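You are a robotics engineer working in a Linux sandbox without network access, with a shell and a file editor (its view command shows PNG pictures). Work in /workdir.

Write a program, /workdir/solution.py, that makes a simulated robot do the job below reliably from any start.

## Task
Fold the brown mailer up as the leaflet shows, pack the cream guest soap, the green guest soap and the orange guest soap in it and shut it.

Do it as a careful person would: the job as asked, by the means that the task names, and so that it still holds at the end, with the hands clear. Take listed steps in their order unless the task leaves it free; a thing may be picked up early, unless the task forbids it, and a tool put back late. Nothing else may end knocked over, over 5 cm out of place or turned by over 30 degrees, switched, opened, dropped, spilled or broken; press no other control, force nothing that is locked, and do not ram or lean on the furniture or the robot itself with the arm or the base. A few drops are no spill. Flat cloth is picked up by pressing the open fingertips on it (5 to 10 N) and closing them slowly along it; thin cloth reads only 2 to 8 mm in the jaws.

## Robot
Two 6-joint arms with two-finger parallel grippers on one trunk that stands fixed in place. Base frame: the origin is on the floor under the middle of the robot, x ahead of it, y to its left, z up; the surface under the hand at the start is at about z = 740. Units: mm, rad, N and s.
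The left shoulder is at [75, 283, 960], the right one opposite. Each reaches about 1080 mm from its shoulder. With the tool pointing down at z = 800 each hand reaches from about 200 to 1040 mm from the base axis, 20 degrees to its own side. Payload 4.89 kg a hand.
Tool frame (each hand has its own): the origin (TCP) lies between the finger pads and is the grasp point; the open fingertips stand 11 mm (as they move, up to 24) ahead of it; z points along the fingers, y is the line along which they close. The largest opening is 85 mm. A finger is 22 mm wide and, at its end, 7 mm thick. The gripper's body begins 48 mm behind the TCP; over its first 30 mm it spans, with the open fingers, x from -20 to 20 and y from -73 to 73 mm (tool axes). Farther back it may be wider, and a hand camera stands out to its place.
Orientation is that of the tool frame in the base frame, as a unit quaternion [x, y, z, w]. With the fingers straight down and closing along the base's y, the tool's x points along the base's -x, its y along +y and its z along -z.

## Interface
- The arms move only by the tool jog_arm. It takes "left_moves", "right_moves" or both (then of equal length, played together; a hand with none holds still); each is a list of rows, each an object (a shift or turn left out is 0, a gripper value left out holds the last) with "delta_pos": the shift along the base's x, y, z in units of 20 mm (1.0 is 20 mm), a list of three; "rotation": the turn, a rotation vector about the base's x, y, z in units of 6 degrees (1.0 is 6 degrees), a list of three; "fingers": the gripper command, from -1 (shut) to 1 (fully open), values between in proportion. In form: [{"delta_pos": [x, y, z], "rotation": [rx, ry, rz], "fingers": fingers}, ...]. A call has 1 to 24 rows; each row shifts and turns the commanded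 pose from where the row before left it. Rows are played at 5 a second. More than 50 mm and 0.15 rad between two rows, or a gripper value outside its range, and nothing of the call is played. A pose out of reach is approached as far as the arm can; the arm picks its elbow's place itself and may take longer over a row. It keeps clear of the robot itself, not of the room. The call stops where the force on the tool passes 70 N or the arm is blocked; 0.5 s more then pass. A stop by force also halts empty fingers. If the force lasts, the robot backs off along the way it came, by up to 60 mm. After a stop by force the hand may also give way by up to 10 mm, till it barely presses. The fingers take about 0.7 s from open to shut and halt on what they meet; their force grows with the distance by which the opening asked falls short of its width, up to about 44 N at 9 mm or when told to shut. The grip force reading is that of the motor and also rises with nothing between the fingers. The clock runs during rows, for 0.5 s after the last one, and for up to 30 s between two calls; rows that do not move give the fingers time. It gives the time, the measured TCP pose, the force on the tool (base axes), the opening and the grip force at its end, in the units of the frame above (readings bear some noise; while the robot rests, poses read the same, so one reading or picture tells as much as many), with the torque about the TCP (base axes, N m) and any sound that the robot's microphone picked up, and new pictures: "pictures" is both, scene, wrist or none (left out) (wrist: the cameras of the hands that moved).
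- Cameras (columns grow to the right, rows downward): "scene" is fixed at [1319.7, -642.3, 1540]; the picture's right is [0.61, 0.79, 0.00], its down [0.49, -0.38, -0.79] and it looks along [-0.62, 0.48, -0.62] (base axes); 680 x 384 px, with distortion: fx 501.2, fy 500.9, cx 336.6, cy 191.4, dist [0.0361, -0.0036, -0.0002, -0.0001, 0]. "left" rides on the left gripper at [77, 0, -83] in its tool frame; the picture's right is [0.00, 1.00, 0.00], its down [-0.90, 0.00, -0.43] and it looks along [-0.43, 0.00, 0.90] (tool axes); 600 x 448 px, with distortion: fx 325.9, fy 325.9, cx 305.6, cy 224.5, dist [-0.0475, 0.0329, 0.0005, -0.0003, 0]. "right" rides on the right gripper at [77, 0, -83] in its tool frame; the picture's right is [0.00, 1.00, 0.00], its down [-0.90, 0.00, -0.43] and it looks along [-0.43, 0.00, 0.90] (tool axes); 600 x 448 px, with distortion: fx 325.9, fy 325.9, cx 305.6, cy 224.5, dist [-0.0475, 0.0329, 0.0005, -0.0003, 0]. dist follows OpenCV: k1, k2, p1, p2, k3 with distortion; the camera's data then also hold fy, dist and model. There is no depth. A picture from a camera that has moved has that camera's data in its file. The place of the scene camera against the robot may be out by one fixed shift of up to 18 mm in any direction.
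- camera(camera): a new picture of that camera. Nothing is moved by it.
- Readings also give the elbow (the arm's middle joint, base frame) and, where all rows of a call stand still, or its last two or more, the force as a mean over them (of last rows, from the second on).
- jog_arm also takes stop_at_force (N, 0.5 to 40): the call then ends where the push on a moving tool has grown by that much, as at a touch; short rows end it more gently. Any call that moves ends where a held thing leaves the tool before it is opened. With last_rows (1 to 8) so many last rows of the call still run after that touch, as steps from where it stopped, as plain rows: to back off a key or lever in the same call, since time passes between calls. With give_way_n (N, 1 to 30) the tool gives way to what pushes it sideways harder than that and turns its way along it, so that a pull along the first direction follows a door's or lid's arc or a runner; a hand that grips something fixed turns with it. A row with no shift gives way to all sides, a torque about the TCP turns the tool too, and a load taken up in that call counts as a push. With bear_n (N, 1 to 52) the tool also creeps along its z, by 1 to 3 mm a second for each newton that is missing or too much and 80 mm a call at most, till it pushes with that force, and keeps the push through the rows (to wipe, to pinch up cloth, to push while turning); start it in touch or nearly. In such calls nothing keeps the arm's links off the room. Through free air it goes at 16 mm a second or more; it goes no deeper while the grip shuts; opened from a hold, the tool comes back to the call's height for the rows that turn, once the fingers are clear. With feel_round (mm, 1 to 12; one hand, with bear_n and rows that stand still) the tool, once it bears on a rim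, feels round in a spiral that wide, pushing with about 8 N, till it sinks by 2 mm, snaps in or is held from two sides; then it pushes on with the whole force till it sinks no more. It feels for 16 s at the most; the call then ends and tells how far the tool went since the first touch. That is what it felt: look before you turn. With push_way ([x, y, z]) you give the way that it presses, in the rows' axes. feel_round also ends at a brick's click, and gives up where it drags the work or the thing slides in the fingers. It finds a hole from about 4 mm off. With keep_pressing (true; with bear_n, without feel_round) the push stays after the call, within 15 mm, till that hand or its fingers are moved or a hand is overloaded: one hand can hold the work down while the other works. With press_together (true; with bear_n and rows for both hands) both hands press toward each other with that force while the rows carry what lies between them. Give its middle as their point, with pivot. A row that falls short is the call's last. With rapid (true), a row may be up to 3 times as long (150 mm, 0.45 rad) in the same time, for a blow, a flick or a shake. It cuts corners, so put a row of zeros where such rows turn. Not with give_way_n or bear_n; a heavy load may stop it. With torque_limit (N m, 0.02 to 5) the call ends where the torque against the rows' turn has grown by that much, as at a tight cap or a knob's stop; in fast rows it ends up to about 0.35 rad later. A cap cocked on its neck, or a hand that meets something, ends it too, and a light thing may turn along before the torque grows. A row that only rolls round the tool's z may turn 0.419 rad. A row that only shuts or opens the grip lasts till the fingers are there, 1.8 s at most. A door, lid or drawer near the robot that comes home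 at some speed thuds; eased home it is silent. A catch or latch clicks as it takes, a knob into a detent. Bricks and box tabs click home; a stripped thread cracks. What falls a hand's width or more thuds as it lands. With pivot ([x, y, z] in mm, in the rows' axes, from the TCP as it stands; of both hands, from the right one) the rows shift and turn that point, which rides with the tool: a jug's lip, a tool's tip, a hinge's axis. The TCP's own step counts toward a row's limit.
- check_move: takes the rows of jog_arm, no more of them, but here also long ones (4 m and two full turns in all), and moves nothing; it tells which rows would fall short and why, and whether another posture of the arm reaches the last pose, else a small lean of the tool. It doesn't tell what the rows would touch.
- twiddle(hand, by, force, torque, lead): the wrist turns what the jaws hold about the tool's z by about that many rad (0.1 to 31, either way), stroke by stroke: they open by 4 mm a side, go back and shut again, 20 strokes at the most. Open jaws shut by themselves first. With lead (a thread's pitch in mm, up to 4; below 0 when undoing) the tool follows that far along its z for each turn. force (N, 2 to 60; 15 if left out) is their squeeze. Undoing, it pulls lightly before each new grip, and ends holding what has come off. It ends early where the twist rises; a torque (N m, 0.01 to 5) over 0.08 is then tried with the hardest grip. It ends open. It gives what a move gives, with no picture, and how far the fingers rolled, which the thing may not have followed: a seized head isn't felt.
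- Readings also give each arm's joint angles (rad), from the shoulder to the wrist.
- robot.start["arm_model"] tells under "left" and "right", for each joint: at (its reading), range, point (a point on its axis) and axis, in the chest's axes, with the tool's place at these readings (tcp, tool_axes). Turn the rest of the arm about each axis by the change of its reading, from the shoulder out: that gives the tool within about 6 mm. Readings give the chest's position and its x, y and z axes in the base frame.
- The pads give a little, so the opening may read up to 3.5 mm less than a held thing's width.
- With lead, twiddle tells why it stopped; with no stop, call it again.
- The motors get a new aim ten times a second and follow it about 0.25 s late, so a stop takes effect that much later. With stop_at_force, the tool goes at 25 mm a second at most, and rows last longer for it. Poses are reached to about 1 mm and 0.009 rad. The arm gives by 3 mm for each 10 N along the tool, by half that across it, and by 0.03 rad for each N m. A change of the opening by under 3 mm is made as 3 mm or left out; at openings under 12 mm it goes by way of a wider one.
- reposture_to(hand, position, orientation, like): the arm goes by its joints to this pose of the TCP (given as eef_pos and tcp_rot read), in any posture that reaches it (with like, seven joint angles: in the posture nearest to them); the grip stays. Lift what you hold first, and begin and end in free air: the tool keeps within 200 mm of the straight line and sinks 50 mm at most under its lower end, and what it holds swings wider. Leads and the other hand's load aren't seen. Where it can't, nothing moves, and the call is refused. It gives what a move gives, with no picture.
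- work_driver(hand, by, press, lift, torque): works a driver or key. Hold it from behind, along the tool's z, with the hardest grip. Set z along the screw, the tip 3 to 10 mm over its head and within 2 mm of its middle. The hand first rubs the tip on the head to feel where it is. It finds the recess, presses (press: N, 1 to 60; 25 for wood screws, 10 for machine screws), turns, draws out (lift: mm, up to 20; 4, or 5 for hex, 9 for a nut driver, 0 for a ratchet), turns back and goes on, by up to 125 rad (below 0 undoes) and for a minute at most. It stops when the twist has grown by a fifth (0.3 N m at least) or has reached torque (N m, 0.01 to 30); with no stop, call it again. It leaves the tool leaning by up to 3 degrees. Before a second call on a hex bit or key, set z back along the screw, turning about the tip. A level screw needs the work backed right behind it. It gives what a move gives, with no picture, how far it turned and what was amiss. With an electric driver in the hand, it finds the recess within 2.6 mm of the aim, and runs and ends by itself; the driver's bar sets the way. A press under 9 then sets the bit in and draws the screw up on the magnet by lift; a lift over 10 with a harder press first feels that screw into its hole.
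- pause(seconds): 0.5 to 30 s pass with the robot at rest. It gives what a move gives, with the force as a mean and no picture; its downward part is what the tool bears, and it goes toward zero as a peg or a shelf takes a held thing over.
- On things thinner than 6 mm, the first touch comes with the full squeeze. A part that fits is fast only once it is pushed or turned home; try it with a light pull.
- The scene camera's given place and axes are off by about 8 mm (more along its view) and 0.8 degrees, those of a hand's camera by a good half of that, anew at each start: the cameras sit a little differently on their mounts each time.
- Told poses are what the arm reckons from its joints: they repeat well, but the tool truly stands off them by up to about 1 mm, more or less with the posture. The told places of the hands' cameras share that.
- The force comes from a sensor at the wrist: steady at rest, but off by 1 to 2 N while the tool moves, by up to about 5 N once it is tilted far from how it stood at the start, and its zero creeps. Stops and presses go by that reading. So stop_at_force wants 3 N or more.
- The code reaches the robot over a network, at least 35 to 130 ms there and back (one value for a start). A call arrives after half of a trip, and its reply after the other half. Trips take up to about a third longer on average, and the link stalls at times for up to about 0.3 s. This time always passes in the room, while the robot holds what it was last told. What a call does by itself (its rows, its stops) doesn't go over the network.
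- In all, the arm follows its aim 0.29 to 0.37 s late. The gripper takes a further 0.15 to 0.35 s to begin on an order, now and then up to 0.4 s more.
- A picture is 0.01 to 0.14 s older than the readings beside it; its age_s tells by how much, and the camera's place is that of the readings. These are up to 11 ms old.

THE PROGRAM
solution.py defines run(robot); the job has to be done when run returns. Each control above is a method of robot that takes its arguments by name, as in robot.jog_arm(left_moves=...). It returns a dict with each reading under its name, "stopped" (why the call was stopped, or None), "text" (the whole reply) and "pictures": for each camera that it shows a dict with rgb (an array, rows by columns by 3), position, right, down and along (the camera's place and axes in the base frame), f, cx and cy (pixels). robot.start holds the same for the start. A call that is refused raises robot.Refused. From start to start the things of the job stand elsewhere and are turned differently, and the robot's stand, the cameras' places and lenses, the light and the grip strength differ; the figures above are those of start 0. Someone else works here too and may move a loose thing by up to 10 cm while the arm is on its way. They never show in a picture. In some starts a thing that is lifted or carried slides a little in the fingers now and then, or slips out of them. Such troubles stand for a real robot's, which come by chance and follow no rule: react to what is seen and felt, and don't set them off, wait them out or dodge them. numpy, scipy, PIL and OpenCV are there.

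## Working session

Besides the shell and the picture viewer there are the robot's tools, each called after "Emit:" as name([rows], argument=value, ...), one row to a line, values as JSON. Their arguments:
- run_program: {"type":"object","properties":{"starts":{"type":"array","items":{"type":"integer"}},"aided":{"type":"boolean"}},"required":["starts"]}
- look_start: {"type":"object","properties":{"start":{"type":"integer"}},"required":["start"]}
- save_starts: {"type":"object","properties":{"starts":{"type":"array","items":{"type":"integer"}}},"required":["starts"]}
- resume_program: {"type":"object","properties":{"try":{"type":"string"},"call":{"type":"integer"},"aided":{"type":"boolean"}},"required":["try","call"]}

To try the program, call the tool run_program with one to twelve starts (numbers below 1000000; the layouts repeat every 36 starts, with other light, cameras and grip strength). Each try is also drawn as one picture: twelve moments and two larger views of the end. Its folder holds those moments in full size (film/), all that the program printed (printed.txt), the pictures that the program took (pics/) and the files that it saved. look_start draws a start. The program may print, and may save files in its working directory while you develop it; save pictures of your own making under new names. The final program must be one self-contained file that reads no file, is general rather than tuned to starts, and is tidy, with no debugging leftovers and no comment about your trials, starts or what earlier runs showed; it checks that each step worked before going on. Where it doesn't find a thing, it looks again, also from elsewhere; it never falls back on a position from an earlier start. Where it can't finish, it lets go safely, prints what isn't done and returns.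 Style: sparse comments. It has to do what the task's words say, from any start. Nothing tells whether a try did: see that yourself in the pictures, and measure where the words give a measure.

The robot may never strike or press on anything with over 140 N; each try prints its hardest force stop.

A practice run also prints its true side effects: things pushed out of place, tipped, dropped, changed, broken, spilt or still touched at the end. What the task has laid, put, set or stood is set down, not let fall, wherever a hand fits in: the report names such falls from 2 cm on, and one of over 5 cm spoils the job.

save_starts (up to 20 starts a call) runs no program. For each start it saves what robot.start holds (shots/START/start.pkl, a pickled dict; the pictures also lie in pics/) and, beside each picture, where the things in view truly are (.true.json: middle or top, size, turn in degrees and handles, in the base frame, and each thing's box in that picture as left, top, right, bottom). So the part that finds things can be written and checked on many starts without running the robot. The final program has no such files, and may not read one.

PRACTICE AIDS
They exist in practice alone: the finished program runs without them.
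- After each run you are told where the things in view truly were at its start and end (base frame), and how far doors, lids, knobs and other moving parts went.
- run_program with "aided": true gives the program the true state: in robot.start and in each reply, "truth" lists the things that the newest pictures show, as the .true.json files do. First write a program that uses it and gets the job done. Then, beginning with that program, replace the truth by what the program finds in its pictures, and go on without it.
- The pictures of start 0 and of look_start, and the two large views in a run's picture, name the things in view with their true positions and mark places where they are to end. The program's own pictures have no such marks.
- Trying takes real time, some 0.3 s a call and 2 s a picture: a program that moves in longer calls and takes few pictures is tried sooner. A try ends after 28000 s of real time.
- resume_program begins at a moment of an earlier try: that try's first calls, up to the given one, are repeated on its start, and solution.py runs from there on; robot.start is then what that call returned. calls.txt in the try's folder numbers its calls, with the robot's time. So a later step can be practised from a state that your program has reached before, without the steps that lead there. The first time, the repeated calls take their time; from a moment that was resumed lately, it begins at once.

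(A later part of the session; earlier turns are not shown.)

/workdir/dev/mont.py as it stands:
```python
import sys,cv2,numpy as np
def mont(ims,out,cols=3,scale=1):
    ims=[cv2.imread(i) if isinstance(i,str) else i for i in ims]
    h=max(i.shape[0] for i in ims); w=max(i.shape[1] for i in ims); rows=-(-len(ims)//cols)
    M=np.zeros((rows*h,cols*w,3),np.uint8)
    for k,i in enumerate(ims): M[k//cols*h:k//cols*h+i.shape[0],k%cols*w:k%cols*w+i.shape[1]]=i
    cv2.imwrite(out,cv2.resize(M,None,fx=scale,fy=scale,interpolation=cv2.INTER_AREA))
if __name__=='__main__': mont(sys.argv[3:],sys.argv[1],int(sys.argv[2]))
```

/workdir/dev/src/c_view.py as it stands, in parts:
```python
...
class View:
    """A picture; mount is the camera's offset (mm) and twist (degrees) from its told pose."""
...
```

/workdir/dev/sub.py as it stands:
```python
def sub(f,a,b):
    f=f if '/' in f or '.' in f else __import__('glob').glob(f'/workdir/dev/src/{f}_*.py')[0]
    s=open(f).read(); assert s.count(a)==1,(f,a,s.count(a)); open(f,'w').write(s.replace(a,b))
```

```bash
cd /workdir && cat dev/src/g_plan.py dev/src/h_job.py
```

```text
# ---------------------------------------------------------------- where to work

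# Footprints as (rear, front, half width)
FLAT_SHAPE = [(-58, 58, 211), (-220, 108, 147)]
WALLED_SHAPE = [(-58, 58, 211), (-70, 70, 147)]
BOX_SHAPE = [(-62, 62, 100)]


def side_poses(side):
    ways = [*EARS['back ear'][:6], *EARS['front ear'][:5], jaws(185, 185, 20), jaws(80, 80, 20),
            fingertip(218, 0, 90, 0, -90), ON_WALL]
    return [(side, way) for way in ways] + [(-side, ON_FLOOR), (RIGHT, raised(ABOVE, 330))]


def last_poses():
    ways = [shifted(WING[0], y=50, z=20), WING[0], WING[2], shifted(WING[3], y=30)]
    return ([(side, way) for side in NAME for way in ways] + [(LEFT, way) for way in (ON_WALL, *SLOTS)]
            + [(RIGHT, UPRIGHT_ON_WALL), (RIGHT, raised(ABOVE, 330))])


class Room:
    """The table's near edge, the leaflet on the right and the low things around the blank."""

    def __init__(self, edge, things, place):
        self.edge, self.things, self.start = edge, things, place
        right = things[(things[:, 1] < place[1] - 100) & (things[:, 0] < place[0] + 60)]
        self.leaflet = right[(right @ [0.4, 1]).argmax()] if len(right) > 100 else vec(0, -1000)
        left = things[things[:, 1] > place[1] + 100]
        self.tray = left.mean(0) if len(left) > 100 else place[:2] + [-50, 350]
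        # The leaflet is a tent, 265 mm high and 190 mm deep.
        self.tent = cKDTree(np.vstack([np.linspace((foot, 0), (-124, 265), 40) for foot in (0, -190)])
                            + [self.leaflet[0], TABLE])

    def lane(self, x, y, shape, margin=25):
        """The range of y near y in which the mailer fits at x; a single value where it is tight."""
        low, high = -np.inf, np.inf
        for rear, front, half in shape:
            beside = self.things[(self.things[:, 0] > x + rear - margin) & (self.things[:, 0] < x + front + margin), 1]
            low = max(low, beside[beside < y].max(initial=-np.inf) + half + margin)
            high = min(high, beside[beside > y].min(initial=np.inf) - half - margin)
        return (low, high) if low < high else ((low + high) / 2,) * 2

    def route(self, start, goal, shape):
        """Places on the way to the goal: along the gap between the things, and across where it is widest."""
        if goal[0] > start[0]:
            return self.route(goal, start, shape)[::-1]
        places, y = [], start[1]
        for x in np.linspace(start[0], goal[0], int((start[0] - goal[0]) / 12) + 2):
            y = np.clip(min(y + 4, max(goal[1], y)), *self.lane(x, y, shape))
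            places.append(vec(x, y, 0))
        last = np.clip(goal[1], *self.lane(x, y, shape))
        return places + [vec(x, step, 0) for step in np.linspace(y, last, int(abs(last - y) / 20) + 2)[1:]]

    def flat_place(self, start):
        """Within easy reach of both arms, with as much room at the sides as there is."""
        def merit(goal):
            x, y, _ = self.route(start, goal, FLAT_SHAPE)[-1]
            low, high = self.lane(x, y, FLAT_SHAPE, 10)
            return min(high - low, 40) + min(y - start[1], 30) - 0.05 * abs(x - 620)

        nearest = min(max(self.edge + 140, 520), start[0])
        return max(((x, start[1] + 30) for x in np.arange(nearest, max(min(start[0], 680), nearest) + 1, 10)), key=merit)

    def margin(self, place, poses, shape):
        """The least room in mm that the arms have to their limits and the leaflet, and the mailer to other things."""
        x, y = (self.things - place[:2]).T
        margins = [np.hypot(np.maximum(0, np.maximum(rear - x, x - front)), np.maximum(0, np.abs(y) - half))
                   .min(initial=99) - 12 for rear, front, half in shape]
        for side, way in poses:
            way = in_base(mirrored(way, side), place)
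            heading, stretch, balls = arm_joints(side, way)
            margins += [stretch - 118, 810 - stretch, 5 * (175 - abs(way[3] - heading))]
            if side == RIGHT:
                beside = np.maximum(balls[:, 1] - self.leaflet[1], 0)
                margins.append(np.hypot(self.tent.query(balls[:, [0, 2]])[0], beside).min() - 44)
        return min(margins)

    def best_place(self, now, poses, shape):
        """A place near the table's edge that suits the poses; the present one if it will do."""
        def merit(place):
            return min(self.margin(place, poses, shape), 30) - 0.02 * np.linalg.norm(place[:2] - now[:2])

        best = max((vec(self.edge + x, y, 0) for x in (58, 90, 120, 160) for y in range(-100, 300, 12)), key=merit)
        return now if abs(now[2]) < 4 and merit(now) > merit(best) - 8 else best

# ---------------------------------------------------------------- the job

class Job:
    def __init__(self, robot):
        self.hands = Hands(robot)
        self.angles = {}
        self.room = None
        self.last_seen = {}

    @property
    def place(self):
        return self.hands.place

    # ---- looking

    def view_from(self, side, way):
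        self.hands.travel(side, way)
        return self.hands.view(side)

    def search(self, view):
        return search_mailer(view, self.place[:2], 144, self.place[2] + np.arange(-48, 49, 8), self.angles)[1]

    def refit(self, views, loose=(), calibrate=False, least=40):
        """Updates the mailer's place and angles from the views, allowing for its having been moved."""
        starts = [self.place, self.search(views[0])]
        start = max((fit_mailer(views, start, self.angles) for start in starts), key=lambda fit: len(fit[2]))[0]
        place, angles, points = fit_mailer(views, start, self.angles, loose, calibrate)
        if len(points) < least:
            return False
        self.hands.place, self.angles = place, angles
        return True

    def look(self, side, loose=(), ways=(ABOVE, BEHIND), calibrate=False):
        for aside in (None, 0, 120, -80):
            if aside is not None:
                self.hands.place = self.search(self.view_from(side, (-140, aside, 400, 0, 0, 0, 85)))
            views = [self.view_from(side, way) for way in ways]
            if self.refit(views, loose, calibrate, 250 if calibrate else 40):
                return views
        raise Trouble('the mailer is not to be seen')

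    def inspect(self, loose=()):
        views = self.look(RIGHT, loose)
        self.hands.park(RIGHT)
        return views

    def stands(self, view, name, least):
        """Whether a small panel is seen to be folded by at least that angle."""
        self.angles[name] = edge_angle([view], self.place, self.angles, name, np.arange(-30, 125, 3))[0]
        return self.angles[name] >= least

    def find_mailer(self):
        hands = self.hands
        pictures = hands.robot.start['pictures']
        views = [View(pictures['right'], hands.mounts[RIGHT]), View(pictures['scene'], np.zeros(6))]
        hands.go(left=[raised(hands.here(LEFT), 400)], right=[raised(hands.here(RIGHT), 400)])
        for spot in (None, None, (520, -150), (520, 100), (650, -350)):
            view = views.pop(0) if views else self.view_from(RIGHT, vec(*spot, 400, 0, 0, 0, 85))
            score, place = search_mailer(view, (780, -120), 300, np.arange(-40, 41, 10), {})
            if score > 1.0:
                hands.place = fit_mailer([view], place, {})[0]
                return
        raise Trouble('the mailer is not to be seen')

    def survey(self):
        hands = self.hands
        self.find_mailer()
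        for back in (330, 400):
            hands.go(left=[(-back, 380, 400, 0, 0, 0, 0)], right=[(-back, 20, 400, 0, 0, 0, 0)], settle=1)
            views = [hands.view(side) for side in (RIGHT, LEFT)]
            self.look(RIGHT, ways=ROUND, calibrate=True)
            edge, things = survey_table(views, self.place)
            if edge is not None:
                self.room = Room(edge, things, self.place)
                self.last_seen = dict.fromkeys(SOAPS, self.room.tray)
                return
        raise Trouble('the edge of the table is not to be seen')

    # ---- moving the mailer

    def pinch(self, side, ways):
        """Shuts the fingers on the last waypoint; tells whether they hold card."""
        self.hands.go(**{NAME[side]: ways}, settle=4)
        return 1.2 < self.hands.width(side) < 6

    def drag(self, grip, places):
        hands = self.hands
        hands.go(right=[in_box(in_base(grip, place), self.place) for place in places], settle=1)
        hands.place = places[-1]
        hands.go(right=[opened(grip, 44)], settle=3)
        hands.go(right=[raised(opened(grip, 44), 120)])

    def make_room(self, poses, shape):
        """Slides the mailer by its front wall to where the arms can take the poses."""
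        grip = vec(57, 28, 34, 90, 0, 0, 0)
        for _ in range(3):
            goal = self.room.best_place(self.place, poses, shape)
            if goal is self.place:
                return
            self.hands.travel(RIGHT, opened(grip, 44))
            if self.pinch(RIGHT, [opened(grip, 20), grip]):
                self.drag(grip, self.room.route(self.place, goal, shape))
            else:
                self.hands.go(right=[opened(grip, 44)], settle=2)
            self.inspect()
        raise Trouble('the mailer could not be moved to a free place')

    # ---- folding

    def lift_panel(self, side, finger, crease, length, beyond=()):
        """Lifts a short panel by friction on its edge, then gets under it and follows it up.

        finger(distance, z) gives the waypoint at a distance from the middle of the box.
        """
        def arc(angle):
            c, s = cos_sin(angle)
            if angle > 90:
                return finger(crease + (length - 8) * c + 1.5 * s, 1.5 + (length - 8) * s)
            return finger(crease + (length - 1.5) * c + 1.5 * s, np.clip((length + 1.5) * s - 8, 1, length - 8))

        def go(ways, **options):
            self.hands.go(**{NAME[side]: ways}, **options)

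        edge = crease + length
        go([finger(edge + 10, 8)])
        go([finger(edge + 10, -2), finger(edge - 5.5, -2)], step=6, settle=1)
        go([finger(*(length - 5 - 0.03 * a) * vec(*cos_sin(a)) + [crease, 0]) for a in (5, 10, 15, 20, 25, 30, 34)],
           step=15)
        go([finger(edge + 10, 30), finger(edge + 10, -1), finger(edge - 4, -1)], step=10, settle=1)
        go([arc(angle) for angle in (12, 20, 30, 45, 60, 75, 90, *beyond)], step=12)
        if beyond:
            self.hands.wait(4)
        go([arc(angle) for angle in (90, 70, 45)] + [finger(edge + 2, 30), finger(edge + 6, 80)])

    def hold(self, side, way, force, push=(0, 0), height=240.0):
        way = mirrored(way, side)
        self.hands.travel(side, shifted(way, 10 * np.sign(way[4]), z=100), height)
        self.hands.hold(side, way, force, push)

    def let_go(self, side):
        here = self.hands.here(side)
        self.hands.go(**{NAME[side]: [shifted(here, z=40), shifted(here, *np.radians(here[4:6]) * 90, 120)]})
        self.hands.park(side)

    def pinch_flap(self, y):
        grip = pinching_flap(0, 90, y)
        self.hands.travel(RIGHT, shifted(opened(grip, 60), -12), 80)
        return self.pinch(RIGHT, [shifted(opened(grip, 40), -6), opened(grip, 20), grip])

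    def bring_blank(self):
        """Turns up the flap as a handle and draws the blank to where both arms reach it well."""
        hands = self.hands

        def finger(distance, z):
            return fingertip(distance, z, 180, -40, 0)

        hands.go(right=[(-275, 40, 290, 0, 0, 0, 0), finger(275, 170)])
        hands.travel(LEFT, shifted(ON_LID, y=60, z=120), 120)
        self.refit([hands.view(RIGHT)])
        self.hold(LEFT, ON_LID, 45, (-9, 0), 120)
        self.refit([hands.view(RIGHT)])
        hands.travel(RIGHT, finger(275, 70), 70)
        self.lift_panel(RIGHT, finger, 218.5, 46.5)
        held = self.pinch_flap(35)
        self.let_go(LEFT)
        if held:
            places = self.room.route(self.place, self.room.flat_place(self.place), FLAT_SHAPE)
            self.drag(pinching_flap(0, 90, 35), places)
            self.angles['flap'] = 54
        hands.park(RIGHT)
        if held:
            self.look(LEFT, ['flap'], ROUND, calibrate=True)
        return held

    def raise_back_wall(self):
        """Pulling the flap along an arc keeps the lid straight, so that the wall's crease is the one to give."""
        hands = self.hands
        self.hold(LEFT, BEFORE_BACK, 45, (4, 0))
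        held = self.pinch_flap(15)
        if held:
            arc = [(0, 70), (10, 55), (20, 40), (30, 35), (45, 30), (60, 25), (75, 20), (90, 15), (100, 15), (114, 10)]
            hands.go(right=[pinching_flap(back, flap, 15, 164) for back, flap in arc], step=25)
            hands.wait(6)
            hands.go(right=[pinching_flap(back, 15, 15) for back in (100, 85, 70, 64)])
            self.angles.update(back=56, flap=25)
        hands.go(right=[opened(hands.here(RIGHT), 44)], settle=3)
        hands.go(right=[raised(hands.here(RIGHT), 240)])
        self.let_go(LEFT)
        self.inspect(['back', 'lid', 'flap'])
        return held and self.angles['back'] > 40

    def overfold(self, direction, y, lean, first):
        def way(angle):
            return on_long_wall(angle, direction, y, lean * np.clip((135 - angle) / 35, 0, 1))

        self.hands.go(right=[way(angle) for angle in (first, 105, 120, 130, 140, 155)], step=10)
        self.hands.wait(8)
        self.hands.go(right=[way(angle) for angle in (140, 130, 120, 105, first)], step=15)

    def raise_front_wall(self):
        hands = self.hands

        def finger(distance, z):
            return fingertip(distance, z, 0, 24, 0)

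        hands.travel(RIGHT, shifted(finger(118, 130), y=-64))
        self.hold(LEFT, BEHIND_FRONT, 45, (9, 0))
        hands.go(right=[finger(118, 70)])
        self.lift_panel(RIGHT, finger, 56.5, 51.5)
        hands.go(right=[finger(110, 30)])
        self.overfold(0, 24, 0, 75)
        hands.go(right=[finger(85, 70), shifted(finger(85, 130), y=-64)])
        self.let_go(LEFT)
        self.angles['front'] = 88
        self.inspect(['back', 'lid', 'flap', 'front'])
        return self.angles['front'] > 76

    def square_back_wall(self):
        hands = self.hands
        hands.travel(RIGHT, vec(-220, 55, 20, 0, -10, 0, 0), 260)
        self.hold(LEFT, ON_SIDE, 45)
        hands.go(right=[(-100, 55, 20, 0, -10, 0, 0)], step=20)
        self.overfold(180, 55, 10, 92)
        hands.go(right=[(-130, 55, 40, 0, -10, 0, 0), (-150, 20, 270, 0, 0, 0, 0)])
        self.let_go(LEFT)
        self.angles['back'] = 88
        self.inspect(['back', 'flap', 'front'])
        return self.angles['back'] > 78

    def fold_ears(self, side):
        hands = self.hands
        self.hold(-side, ON_FLOOR, 45)
        ears = {f'{NAME[side]} {name}': ways for name, ways in EARS.items()}
        for name, ways in ears.items():
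            if self.angles.get(name, 0) >= 70:
                continue
            hands.travel(side, mirrored(ways[0], side), 80)
            hands.move(side, ways[1:], step=15)
            hands.wait(7)
            hands.move(side, [*ways[-2:-5:-1], shifted(ways[-4], y=14), shifted(ways[-4], 10, 50, 70)], step=20)
            self.angles[name] = 88
        hands.park(side)
        self.let_go(-side)
        view = self.inspect(['lid', 'flap', 'front'])[0]
        return all([self.stands(view, name, 70) for name in ears])

    def raise_side(self, side):
        """The inner wall is turned up as a handle, and the outer wall is drawn up by it."""
        hands = self.hands

        def finger(distance, z):
            return mirrored(fingertip(distance, z, 90, 0, -90), side)

        hands.travel(side, finger(218, 70))
        self.lift_panel(side, finger, 158, 50, [110])
        hands.move(side, [jaws(140, 205, 80), jaws(140, 205, 22)])
        held = self.pinch(side, [mirrored(jaws(*way), side) for way in ((143, 180, 24), (148, 168, 26), (158, 158, 28))])
        if not held:
            hands.move(side, [jaws(140, 205, 28), jaws(140, 205, 120)])
            return False
        arc = [vec(98, 28) + 60 * vec(*cos_sin(angle)) for angle in (15, 30, 45, 60, 75, 92)]
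        hands.move(side, [jaws(y, y, z) for y, z in arc], step=12)
        hands.wait(6)
        hands.move(side, [jaws(80, 130, 82)], settle=3)
        hands.move(side, [jaws(95, 145, 125)])
        return True

    def roll_side(self, side):
        """Creases the wall top, rolls the inner wall over the ears and squeezes it home."""
        def move(*ways, **options):
            self.hands.move(side, [jaws(*way) for way in ways], **options)

        move((185, 185, 125), (185, 185, 68))
        move((125, 125, 68), (104, 104, 67), step=15)
        move((96, 96, 64), (92, 92, 58), (92, 92, 46), step=4, settle=1)
        self.hands.wait(6)
        move((92, 92, 60))
        move((84, 104, 60), (78, 120, 60), (75, 135, 60), settle=2)
        move((75, 135, 44), step=6)
        move((60, 102, 40), step=6, settle=2)
        move((65, 100, 29), step=4, settle=2)
        move((76, 100, 20), (76, 100, 13), step=4, settle=2)
        move((94.5, 94.5, 13), step=4, settle=4)
        move((94.5, 94.5, 19), step=3, settle=2)
        home = 7 < self.hands.width(side) < 11.5
        move((75, 114, 14), settle=3)
        move((75, 114, 110), (130, 170, 130))
        return home

    def press_wall(self, side, way=ON_WALL):
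        self.hands.travel(side, mirrored(shifted(way, 10, 20, 60), side), 120)
        self.hands.move(side, [shifted(way, z=12)])
        self.hands.move(side, [shifted(way, z=-16)], step=8, settle=1)

    def fold_side(self, side):
        hands = self.hands
        self.hold(-side, ON_FLOOR, 35)
        home = (self.raise_side(side) or self.raise_side(side)) and self.roll_side(side)
        hands.park(side)
        self.let_go(-side)
        clicks = hands.clicks
        if home:
            self.press_wall(side)
            self.let_go(side)
            self.angles.update({f'{NAME[side]} {name}': angle for name, angle in
                                (('outer wall', 89.5), ('wall top', 81), ('inner wall', 98))}, front=89, back=89)
        self.inspect(['lid', 'flap'])
        return home and hands.clicks > clicks

    # ---- packing

    def packed(self, soap):
        x, y = in_box(vec(*soap[:2], 0, 0, 0, 0, 0), self.place)[:2]
        return abs(x) < 50 and abs(y) < 90

    def spot_soap(self, colour, near):
        """Looks from above a point, then all round it."""
        for shift in ((0, 0), (0, -150), (0, 150), (-150, 0), (150, 0), (-150, -250)):
            x, y = near + shift
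            way = within_reach(vec(max(x - 20, 330), min(y, 480), TABLE + 300, 0, 0, 0, 85))
            score, soap = find_soap(self.view_from(LEFT, in_box(way, self.place)), colour, near + shift, 240)
            if score > 0.45 and not self.packed(soap):
                return soap
        raise Trouble(f'the {colour} soap is not to be seen')

    def holding_soap(self):
        return self.hands.aim[LEFT][6] < 40 < self.hands.width(LEFT) < 52

    def pick(self, colour):
        """Gives the grip, or None. The last look is from just above, as the soap may be moved meanwhile."""
        hands = self.hands
        soap = self.spot_soap(colour, self.last_seen[colour])
        grip = soap_grip(soap, np.degrees(np.arctan2(soap[1] - 420, soap[0] - 60)) - 10)
        hands.go(left=[in_box(within_reach(backed(grip, 210)), self.place)])
        for _ in range(3):
            hands.go(left=[in_box(within_reach(backed(grip, 110)), self.place)], settle=1)
            score, seen = find_soap(hands.view(LEFT), colour, soap[:2], 130)
            if score < 0.4:
                return None
            moved, soap = np.linalg.norm(seen[:2] - soap[:2]), seen
            self.last_seen[colour], grip = soap[:2], soap_grip(soap, grip[3])
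            if moved < 20:
                break
        grip = in_box(grip, self.place)
        hands.go(left=[backed(grip, 28)], settle=1)
        hands.go(left=[grip], stop_at_force=12)
        hands.go(left=[opened(grip, 34)], settle=3)
        if self.holding_soap():
            return opened(grip, 34)
        hands.go(left=[grip, grip, backed(grip, 60)])
        return None

    def lower_soap(self, way):
        """Down to the waypoint or to a touch; lets go only if the soap is nearly there."""
        hands = self.hands
        try:
            hands.go(left=[way], step=8, carrying=True, stop_at_force=8)
        except Blocked:
            if hands.here(LEFT)[2] > way[2] + 14:
                raise
        way = opened(hands.here(LEFT), 55)
        hands.go(left=[way], settle=3)
        hands.go(left=[backed(way, 30)], step=10)
        hands.go(left=[backed(way, 110)])

    def pack(self, colour, slot):
        """Carries the soap low to the front of the box and over its wall."""
        hands = self.hands
        grip = self.pick(colour)
        if grip is None:
            return False
        pitch = -grip[4:6] @ cos_sin(grip[3])
        slot = vec(*slot[:4], pitch, slot[5], 34)
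        before = vec(135, slot[1], 44, -180, pitch, 0, 34)
        ways = [backed(grip, 34)]
        if grip[0] < 135 or grip[1] > 160:
            ways.append(turned(vec(0, 0, 44, 0, -pitch, 0, 34), min(grip[3], -60)))
            ways[-1][:2] = 135, np.clip(grip[1], -160, 160)
        over = backed(slot, 84 - slot[2])
        arrived = (hands.go(left=[ways[0]], step=12, carrying=True)
                   and hands.go(left=[*ways[1:], before], step=25, carrying=True)
                   and hands.go(left=[raised(before, 80), over], step=25, carrying=True) and self.holding_soap())
        self.last_seen[colour] = hands.aim[LEFT][:2]
        if arrived:
            self.lower_soap(slot)
        if not arrived:
            hands.go(left=[backed(opened(hands.here(LEFT), 60), 60)])
        hands.go(left=[in_box(within_reach(raised(hands.aim[LEFT], TABLE + 255)), self.place)])
        view = self.look(LEFT, ways=[ABOVE])[0]
        score, soap = find_soap(view, colour, self.place[:2], 70, CARD_TINT)
        self.last_seen[colour] = soap[:2] if score > 0.4 else self.last_seen[colour]
        return score > 0.4 and self.packed(soap)

    # ---- shutting

    def fold_wing(self, side):
        hands = self.hands
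        self.press_wall(-side, UPRIGHT_ON_WALL if side == LEFT else ON_WALL)
        hands.travel(side, mirrored(shifted(WING[0], y=50, z=20), side))
        hands.move(side, WING, step=15)
        hands.wait(7)
        hands.move(side, [*WING[-2:-5:-1], shifted(WING[-4], y=30), shifted(WING[-4], 10, 50, 60)], step=20)
        hands.park(side)
        self.let_go(-side)
        name = NAME[side] + ' wing'
        self.angles[name] = 88
        return self.stands(self.inspect(['lid', 'flap'])[0], name, 75)

    def shut_lid(self):
        """Folds the flap well under, carries it down behind the front wall and presses the lid home."""
        hands = self.hands
        lid, flap = self.angles['lid'] + self.angles['back'] - 90, self.angles['flap']
        self.press_wall(LEFT)
        first = tucking(lid, flap - 12, 46.5, 0)
        hands.travel(RIGHT, shifted(first, z=15))
        hands.go(right=[first] + [tucking(lid + a, max(f, flap + 5), 46.5, 0)
                                  for a, f in ((0, flap + 10), (0, 50), (2, 65), (6, 80))], step=10)
        hands.go(right=[tucking(*way) for way in ((18, 88, 37, 5), (32, 94, 37, 10), (45, 100, 37, 15))], step=12)
        hands.go(right=[tucking(*way) for way in ((56, 106, 37, 20), (64, 108, 37, 20))], step=8)
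        hands.go(right=[tucking(71, 106, 37, 20)], step=5)
        hands.go(right=[shifted(hands.here(RIGHT), 25), (75, 0, 125, 0, 0, 0, 0), (35, 0, 120, 0, 0, 0, 0)])
        hands.go(right=[(35, 0, 66, 0, 0, 0, 0)], step=12)
        hands.go(right=[(35, 0, 50, 0, 0, 0, 0)], step=4, settle=2)
        hands.wait(8)
        hands.go(right=[(35, 0, 150, 0, 0, 0, 0)])
        self.let_go(LEFT)
        self.angles.update(lid=90, flap=89)
        self.inspect(['lid'])
        return self.angles['lid'] > 84
```

```bash
cd /workdir && cat dev/harness.py dev/sub.py solution.py dev/soap_test.py; ls dev dev/data runs | head -150
```

```text
import glob,pickle,time,json,os,sys
for f in sorted(glob.glob('/workdir/dev/src/*.py')): exec(compile(open(f).read(),f,'exec'))
np.set_printoptions(precision=1,suppress=True,linewidth=190)
def tname(n):
    n=n[13:].replace('left','L').replace('right','left').replace('L','right').replace('lid wing','wing').replace('tuck ','')
    return {'front wall':'front','back wall':'back'}.get(n,n)
def short(n): return n.replace('left ','L').replace('right ','R').replace(' wall','').replace('wall ','').replace(' ear','E')
class Spy:
    """wraps the robot: keeps truth, counts calls"""
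    def __init__(s,robot): s.r=robot; s.start=robot.start; s.Refused=robot.Refused; s.ang={}; s.place=None; s.soaps={}; s.n=0; s.note(robot.start); s.t=robot.start.get('time',0)
    def note(s,rep):
        for t in rep.get('truth',None) or []:
            if 'now' in t: s.ang[tname(t['name'])]=t['now']
            elif t['name']=='brown mailer': s.place=vec(*t['centre'][:2],(t['yaw']-90+90)%180-90)
            elif t['name'].endswith('soap'): s.soaps[t['name'].split()[0]]=vec(*t['centre'],t['yaw'],t['tilt'])
        s.t=rep.get('time',getattr(s,'t',0))
        st=rep.get('stopped')
        if st and 'left the tool' not in st: print('   STOP',s.n,st[:150])
        return rep
    job=None; verbose=False
    def trace(s,k,kw,rep):
        h=s.job.hands; old=h.reply; h.reply=rep; out=f'{s.n} {k[:3]} t={rep["time"]:.0f}'
        for side in NAME:
            w=in_box(h.measured(side),h.place); f=h.force(side)
            out+=f' {NAME[side][0].upper() if NAME[side]+"_moves" in kw else NAME[side][0]}'+' '.join(f'{v:.0f}' for v in w[:6]).join('[]')+f' w{h.width(side):.1f} F'+' '.join(f'{v:.0f}' for v in f).join('()')
        out+=' '+' '.join(l[:60] for l in rep['text'].splitlines() if 'heard' in l)
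        if rep.get('stopped'): out+=' STOP '+rep['stopped'][:90]
        if rep.get('truth'): out+=' | '+' '.join(f'{short(tname(t["name"]))}={t["now"]:.0f}' for t in rep['truth'] if 'now' in t and abs(t['now'])>1.5)+(f' d={s.place-h.place}' if s.place is not None else '')
        h.reply=old; open('trace.txt','a').write(out+'\n')
        if s.verbose: print(out)
    def __getattr__(s,k):
        def f(**kw):
            s.n+=1; rep=s.note(getattr(s.r,k)(**kw))
            if k!='camera' and s.job: s.trace(k,kw,rep)
            return rep
        return f
TAG=f'{time.time():.0f}_{os.getpid()}'
_find=find_soap; SOAPLOG=[]
def find_soap(view,colour,centre,span,ground=TRAY_TINT):
    sc,p=_find(view,colour,centre,span,ground); T=Dev.me.spy.soaps.get(colour) if hasattr(Dev,'me') else None
    if hasattr(Dev,'me'):
        SOAPLOG.append(dict(view=(view.data,view.mount.copy()),colour=colour,centre=centre,span=span,ground=ground,truth=T,found=(sc,p))); pickle.dump(SOAPLOG,open(f'/workdir/dev/data/soap{TAG}.pkl','wb'))
        e='' if T is None else f'err {vec(*(p[:2]-T[:2]),(p[2]-T[3]+90)%180-90)} z={T[2]:.0f} tilt={T[4]:.0f}'
        print(f'  {colour} {span} {sc:.2f}',in_box(vec(*p[:2],0,p[2],0,0,0),Dev.me.place)[[0,1,3]],e)
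    return sc,p
class Dev(Job):
    use_truth=False; store=True
    def __init__(s,robot):
        s.spy=Spy(robot); super().__init__(s.spy); s.spy.job=s; Dev.me=s; s.seen={}; s.log=[]; s.states=[]
    def refit(s,views,loose=(),calibrate=False,least=40):
        p0,a0=s.place.copy(),dict(s.angles)
        ok=super().refit(views,loose,calibrate,least)
        T=s.spy
        if s.store:
            s.log.append(dict(views=[(v.data,v.mount.copy()) for v in views],place0=p0,angles0=a0,loose=loose,cal=calibrate,place=T.place,angles=dict(T.ang),step=getattr(s,'step','')))
            pickle.dump(s.log,open(f'/workdir/dev/data/{TAG}.pkl','wb'))
        if T.place is not None:
            ch=' '.join(f'{short(k)}={v:.0f}' for k,v in T.ang.items() if k not in loose and abs(v-s.seen.get(k,0))>2.5 and not s.seen.update({k:v}))
            print(f'  #{T.n}',ok,'moved',T.place-p0,'err',s.place-T.place,*[f'{short(k)}={T.ang.get(k,0):.0f}({s.angles.get(k,0)-T.ang.get(k,0):+.0f})' for k in loose],'|',ch,views[0].mount if calibrate else '')
            if s.use_truth:
                s.hands.place=T.place.copy(); s.angles.update({k:T.ang.get(k,0) for k in loose}); return True
        else: print(f'  #{T.n}',ok,s.place,*[f'{short(k)}={s.angles.get(k,0):.0f}' for k in loose])
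        return ok
    def do(s,name,*a):
        s.step=name+str([x for x in a if isinstance(x,(int,str))]); open('trace.txt','a').write(s.step+'\n'); r=getattr(s,name)(*a); print(f'{s.step} -> {r if not isinstance(r,list) else 0} #{s.spy.n} t={s.spy.t:.0f}'); s.save(); return r
    def save(s):
        h=s.hands
        s.states.append(dict(t=h.reply['time'],p=vec(*h.reply['left_eef_pos'],*h.reply['right_eef_pos']),n=s.spy.n,aim=dict(h.aim),place=h.place.copy(),mounts={k:v.copy() for k,v in h.mounts.items()},angles=dict(s.angles),room=s.room and s.room.__dict__,ang=dict(s.spy.ang),last=dict(s.last_seen),extra=getattr(s,'extra',{})))
        pickle.dump(s.states,open(f'/workdir/dev/states2/{TAG}.pkl','wb'))
    def restore(s,n):
        S=[x for f in sorted(glob.glob('/workdir/dev/states2/*.pkl'))[::-1] for x in pickle.load(open(f,'rb')) if x['n']==n]
        r=s.hands.reply
        if 'left_eef_pos' not in r: r=s.hands.reply=s.spy.r.pause(seconds=0.5); s.spy.n+=1
        p=vec(*r['left_eef_pos'],*r['right_eef_pos']); x=min(S,key=lambda x:round(np.abs(x['p']-p).sum()))
        h=s.hands; h.aim,h.place,h.mounts,s.angles,s.extra=x['aim'],x['place'],x['mounts'],x['angles'],x['extra']; s.spy.ang=x['ang']; s.seen=dict(x['ang']); s.last_seen=x.get('last',{}); s.spy.n+=n
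        if x['room']: s.room=Room.__new__(Room); s.room.__dict__=x['room']
        print('restored',n,np.abs(x['p']-p).max().round(1))
def sub(f,a,b):
    f=f if '/' in f or '.' in f else __import__('glob').glob(f'/workdir/dev/src/{f}_*.py')[0]
    s=open(f).read(); assert s.count(a)==1,(f,a,s.count(a)); open(f,'w').write(s.replace(a,b))
exec(open('/workdir/dev/harness.py').read())
def run(robot):
    j=Dev(robot); j.use_truth=True; j.restore(244); j.last_seen=dict.fromkeys(SOAPS,vec(886,137))
    j.angles.update(back=89,front=89); j.hands.park(LEFT); j.do('inspect',['lid','flap'])
    for c,s in zip(SOAPS,SLOTS):
        if not (j.do('pack',c,s) or j.do('pack',c,s)): return
    j.hands.park(LEFT)
    j.do('fold_wing',LEFT) and j.do('fold_wing',RIGHT) and j.do('shut_lid')
exec(open('/workdir/dev/harness.py').read())
np.set_printoptions(precision=2)
st={c:[] for c in list(SOAPS)+['band']}; t0=time.time(); ims=[]
for k in range(36):
    S=pickle.load(open(f'shots/{k}/start.pkl','rb')); T={}
    for f in glob.glob(f'shots/{k}/pics/*.true.json'):
        J=json.load(open(f)); J=J if isinstance(J,list) else J.get('things',J)
        for t in J: T[t['name']]=t
    v=View(S['pictures']['left'],np.zeros(6)); o=[]
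    pale=v.rgb[(v.lit>0)&(v.brown<v.table+.03)]; W=np.percentile(pale,75,axis=0)
    for c in sys.argv[1:]:
        t=T[c+' guest soap']; sc,p=find_soap(v,c,vec(*T['green guest soap']['centre'][:2])+[-40,-60],260)
        e=p-[*t['centre'][:2],t['yaw']]; e[2]=(e[2]+90)%180-90
        o.append(f'{sc:.2f}'+('!' if np.hypot(*e[:2])>22 or abs(e[2])>8 else ' ')+f'({e[0]:.0f},{e[1]:.0f},{e[2]:.0f})')
        v2=View(S['pictures']['left'],np.zeros(6)); px=v.project(placed([(a,b,h) for a in(-40,40) for b in(-28,28) for h in(3,26)],p))
        m=np.zeros(v.brown.shape,np.uint8); cv2.fillConvexPoly(m,cv2.convexHull(px.astype(np.int32)),1); v2.rgb[m>0]=W*[.95,.9,.95]
        s2,p2=find_soap(v2,c,vec(*T['green guest soap']['centre'][:2])+[-40,-60],260); o.append(f'/{s2:.2f}')
        if c=='cream':
            xs,ys=p2[0]+np.arange(-60,60,1.),p2[1]+np.arange(-60,60,1.); ims.append(np.dstack([v2.from_above(v2.rgb[...,c],xs,ys,26) for c in(2,1,0)]).astype(np.uint8))
        if 0:
            for n,pts in ((c,[(26,0,25),(-26,0,25)]),('band',[(13,15,25),(-13,-15,25)])):
                px=v.project(placed(pts,p)); r,g,b=[sample(v.rgb[...,i],px).mean()/W[i] for i in range(3)]; st[n].append((r-b,g-(r+b)/2))
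    print(k,*o,end=' | ' if k%2==0 else '\n')
from mont import mont; mont(ims,'v/m2.png',12)
print(time.time()-t0)
dev:
__pycache__
data
dry.py
fit_test.py
harness.py
kin.py
layouts.pkl
lib.py
model.py
mont.py
plan_test.py
rig.py
soap_look.py
soap_test.py
src
states
states2
sub.py
vis.py
work.py

dev/data:
1798397663_3934.pkl
1798397765_3988.pkl
1798398201_4185.pkl
1798398605_4328.pkl
1798398852_4435.pkl
1798400066_4731.pkl
1798400435_4890.pkl
soap1798400066_4731.pkl
soap1798400435_4890.pkl

runs:
003_start0
004_start1
005_start1
006_start1
007_start1
008_start1
009_start1
010_start1
011_start1
012_start1
013_start1
014_start1
015_start1
016_start1
017_start1
018_start1
019_start33
020_start33
021_start33
022_start33
023_start33
024_start33
025_start33
026_start33
027_start33
028_start33
029_start33
030_start33
031_start33
032_start33
033_start33
034_start33
035_start33
036_start33
037_start33
038_start33
039_start33
040_start33
041_start33
042_start33
043_start33
044_start33
045_start33
046_start33
047_start33
048_start33
049_start33
```

```bash
cd /workdir && cat dev/mont.py; cat > dev/soap_box.py <<'E'
exec(open('/workdir/dev/harness.py').read())
from mont import mont
L=pickle.load(open(sys.argv[1],'rb')); ims=[]
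for d in L:
    v=View(*d['view']); print(d['colour'],d['span'],d['found'],d['truth'])
    ims.append(np.asarray(d['view'][0]['rgb'])[...,::-1].copy())
mont(ims[:6],'v/m1.png',3)
E
python3 -c "
import sys; sys.path.insert(0,'dev'); sys.argv=['x','dev/data/soap1798400435_4890.pkl']; exec(open('dev/soap_box.py').read())"
```

```text
import sys,cv2,numpy as np
def mont(ims,out,cols=3,scale=1):
    ims=[cv2.imread(i) if isinstance(i,str) else i for i in ims]
    h=max(i.shape[0] for i in ims); w=max(i.shape[1] for i in ims); rows=-(-len(ims)//cols)
    M=np.zeros((rows*h,cols*w,3),np.uint8)
    for k,i in enumerate(ims): M[k//cols*h:k//cols*h+i.shape[0],k%cols*w:k%cols*w+i.shape[1]]=i
    cv2.imwrite(out,cv2.resize(M,None,fx=scale,fy=scale,interpolation=cv2.INTER_AREA))
if __name__=='__main__': mont(sys.argv[3:],sys.argv[1],int(sys.argv[2]))
cream 240 (np.float64(0.7076223008592388), array([957., 118.,  78.])) [958. 118. 755.  77.   0.]
cream 130 (np.float64(0.6998563291927816), array([957., 118.,  78.])) [958. 118. 755.  77.   0.]
cream 70 (np.float64(0.2597338600612916), array([523., -76.,   2.])) [525. -78. 754.   3.   0.]
cream 240 (np.float64(0.29791155020522964), array([512.7, 118.4,   6. ])) [525. -78. 754.   3.   0.]
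cream 240 (np.float64(0.334235013301315), array([527.7, -43.6, -30. ])) [525. -78. 754.   3.   0.]
cream 240 (np.float64(0.20375206045514013), array([524.7,  52.4,  -6. ])) [525. -78. 754.   3.   0.]
cream 240 (np.float64(0.21578037364884392), array([ 245.7, -127.6,   84. ])) [525. -78. 754.   3.   0.]
cream 240 (np.float64(0.4124847631062798), array([542.7,  19.4, -84. ])) [525. -78. 754.   3.   0.]
```

View /workdir/v/m1.png

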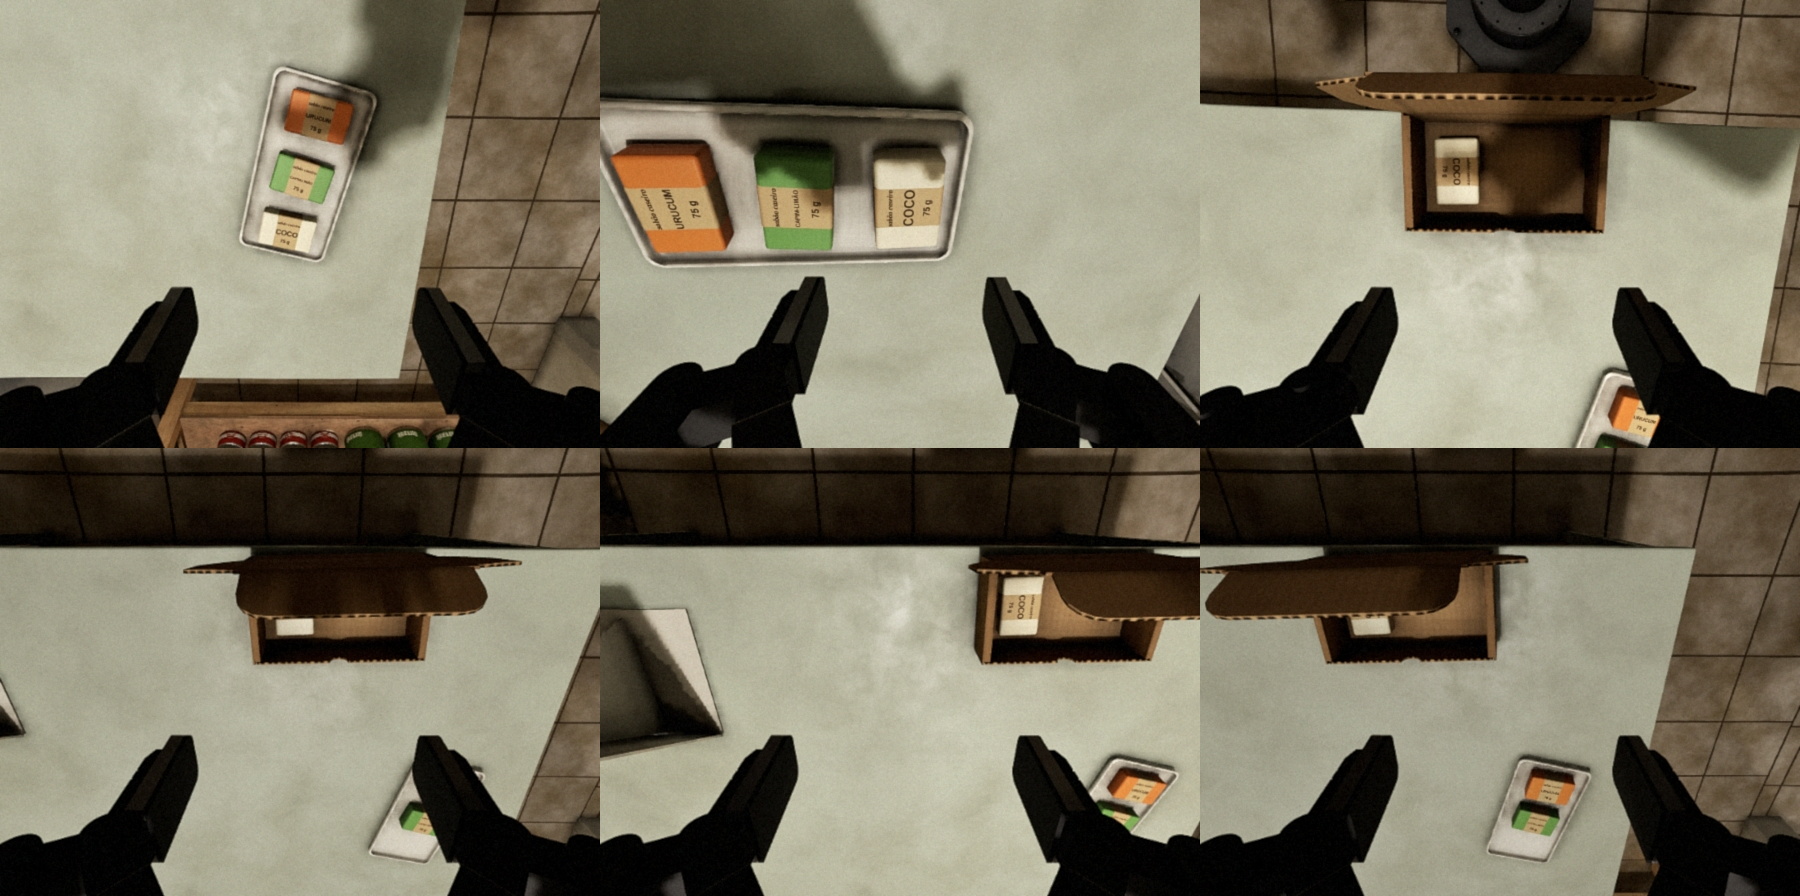

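```bash
cd /workdir && python3 - <<'E'
import sys; sys.path.insert(0,'dev')
from sub import sub
sub('dev/harness.py',"""    return sc,p
class Dev""","""        if Dev.me.use_truth and T is not None and ground is not TRAY_TINT: return 1.0,T[[0,1,3]]
    return sc,p
class Dev""")
E
```

```text
(no output)
```

Emit:
resume_program(try="047_start33", call=244, aided=true)

```text
start 33: the program crashed; ended at 655 s after 27 calls; force stops 0; side effects: parcel soap1 is still touched; picture: runs/050_start33/film.png
truly, at the start (base frame, mm): brown mailer middle [892.0, -267.0, 741.0], turned 89.0 degrees; cream guest soap middle [958.0, 118.0, 755.0], turned 77.0 degrees; brown mailer inside top [888.0, -267.0, 743.0], turned 89.0 degrees; green guest soap middle [886.0, 137.0, 755.0], turned 72.0 degrees; orange guest soap middle [815.0, 156.0, 755.0], turned 76.0 degrees; brown mailer tuck flap middle [650.0, -264.0, 741.0], turned to -0.0 degrees (shut 90.0, open 0.0); brown mailer lid middle [728.0, -265.0, 741.0], turned to -0.0 degrees (shut 90.0, open 0.0); brown mailer left lid wing middle [725.0, -372.0, 741.0], turned to 0.0 degrees (shut 90.0, open 0.0); guest soap tray middle [886.0, 137.0, 746.0], turned 75.0 degrees; brown mailer right lid wing middle [728.0, -159.0, 741.0], turned to 0.0 degrees (shut 90.0, open 0.0); brown mailer back wall middle [809.0, -266.0, 741.0], turned to -0.0 degrees (shut 90.0, open 0.0); brown mailer left back ear middle [809.0, -386.0, 741.0], turned to 0.0 degrees (shut 90.0, open 0.0); brown mailer right back ear middle [812.0, -147.0, 741.0], turned to 0.0 degrees (shut 90.0, open 0.0)
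truly, at the end (base frame, mm): brown mailer middle [525.0, -26.0, 741.0], turned 92.0 degrees; cream guest soap middle [928.0, 96.0, 760.0], turned 51.0 degrees; brown mailer inside top [521.0, -26.0, 743.0], turned 92.0 degrees; green guest soap middle [887.0, 137.0, 755.0], turned 72.0 degrees; orange guest soap middle [815.0, 156.0, 755.0], turned 76.0 degrees; guest soap tray middle [887.0, 137.0, 746.0], turned 75.0 degrees; brown mailer left lid wing middle [468.0, -134.0, 851.0], turned to 0.1 degrees (shut 90.0, open 0.0); brown mailer tuck flap middle [475.0, -27.0, 924.0], turned to 30.0 degrees (shut 90.0, open 0.0); brown mailer front wall middle [582.0, -25.0, 768.0], turned to 89.3 degrees (shut 90.0, open 0.0); brown mailer left wall top middle [527.0, -121.0, 795.0], turned to 81.3 degrees (shut 90.0, open 0.0); brown mailer right front ear middle [554.0, 70.0, 767.0], turned to 89.5 degrees (shut 90.0, open 0.0); brown mailer left outer wall middle [527.0, -125.0, 768.0], turned to 89.5 degrees (shut 90.0, open 0.0); brown mailer lid middle [466.0, -28.0, 849.0], turned to -1.3 degrees (shut 90.0, open 0.0); brown mailer right wall top middle [522.0, 69.0, 795.0], turned to 81.0 degrees (shut 90.0, open 0.0); brown mailer right inner wall middle [522.0, 65.0, 770.0], turned to 98.1 degrees (shut 90.0, open 0.0)
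truly, parts that move: brown mailer tuck flap turns from 90 (shut) to 0 (open) degrees: -0 at the start, -0 to 30 on the way, 30 at the end; brown mailer lid turns from 90 (shut) to 0 (open) degrees: -0 at the start, -1.3 to -0 on the way, -1.3 at the end; brown mailer left lid wing turns from 90 (shut) to 0 (open) degrees: 0 at the start, 0 to 0.1 on the way, 0.1 at the end; brown mailer right lid wing turns from 90 (shut) to 0 (open) degrees: 0 at the start, -0.7 to 0 on the way, -0.7 at the end; brown mailer back wall turns from 90 (shut) to 0 (open) degrees: -0 at the start, -0 to 89.2 on the way, 89.2 at the end; brown mailer left back ear turns from 90 (shut) to 0 (open) degrees: 0 at the start, 0 to 0 on the way, 0 at the end; brown mailer right back ear turns from 90 (shut) to 0 (open) degrees: 0 at the start, 0 to 0 on the way, 0 at the end; brown mailer left wall top turns from 90 (shut) to 0 (open) degrees: 81.3 at the start, 81.3 to 81.3 on the way, 81.3 at the end
restored 244 0.2
  #249 True moved [0. 0. 0.] err [-1.3  1.  -0.3] lid=-1(+1) flap=30(-4) |  
inspect[] -> 0 #250 t=616
  cream 240 0.70 [436.8 128.8  76. ] err [-1.  0.  1.] z=755 tilt=0
  cream 130 0.70 [436.8 128.8  76. ] err [-1.  0.  1.] z=755 tilt=0
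  #264 True moved [0. 0. 0.] err [ 0.5 -0.4 -0.5] |  
  cream 70 -0.03 [-13.  -29.6  84. ] err [-416. -151.   36.] z=767 tilt=20
pack['cream'] -> False #264 t=643
  cream 240 0.66 [409.9 105.8  46. ] err [ 2. -1. -2.] z=767 tilt=20
  cream 130 0.57 [412.1 109.7  44. ] err [ 4.  3. -4.] z=767 tilt=20
   STOP 271 stopped in row 1 (left hand): the force on the tool changed by as much as was asked; the commanded pose now lies on the row's line, as far along as th
Traceback (most recent call last):
  File "solution.py", line 6, in run
    if not (j.do('pack',c,s) or j.do('pack',c,s)): return
                                ~~~~^^^^^^^^^^^^
  File "<string>", line 66, in do
  File "/workdir/dev/src/h_job.py", line 369, in pack
    grip = self.pick(colour)
  File "/workdir/dev/src/h_job.py", line 346, in pick
    hands.go(left=[grip], stop_at_force=12)
    ~~~~~~~~^^^^^^^^^^^^^^^^^^^^^^^^^^^^^^^
  File "/workdir/dev/src/e_hands.py", line 120, in go
    return self.play({side: ways + ways[-1:] * settle for side, ways in todo.items()}, carrying, options)
           ~~~~~~~~~^^^^^^^^^^^^^^^^^^^^^^^^^^^^^^^^^^^^^^^^^^^^^^^^^^^^^^^^^^^^^^^^^^^^^^^^^^^^^^^^^^^^^
  File "/workdir/dev/src/e_hands.py", line 141, in play
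    raise Blocked(stop)
<run_path>.Blocked: stopped in row 1 (left hand): the force on the tool changed by as much as was asked; the commanded pose now lies on the row's line, as far along as the tool got
```

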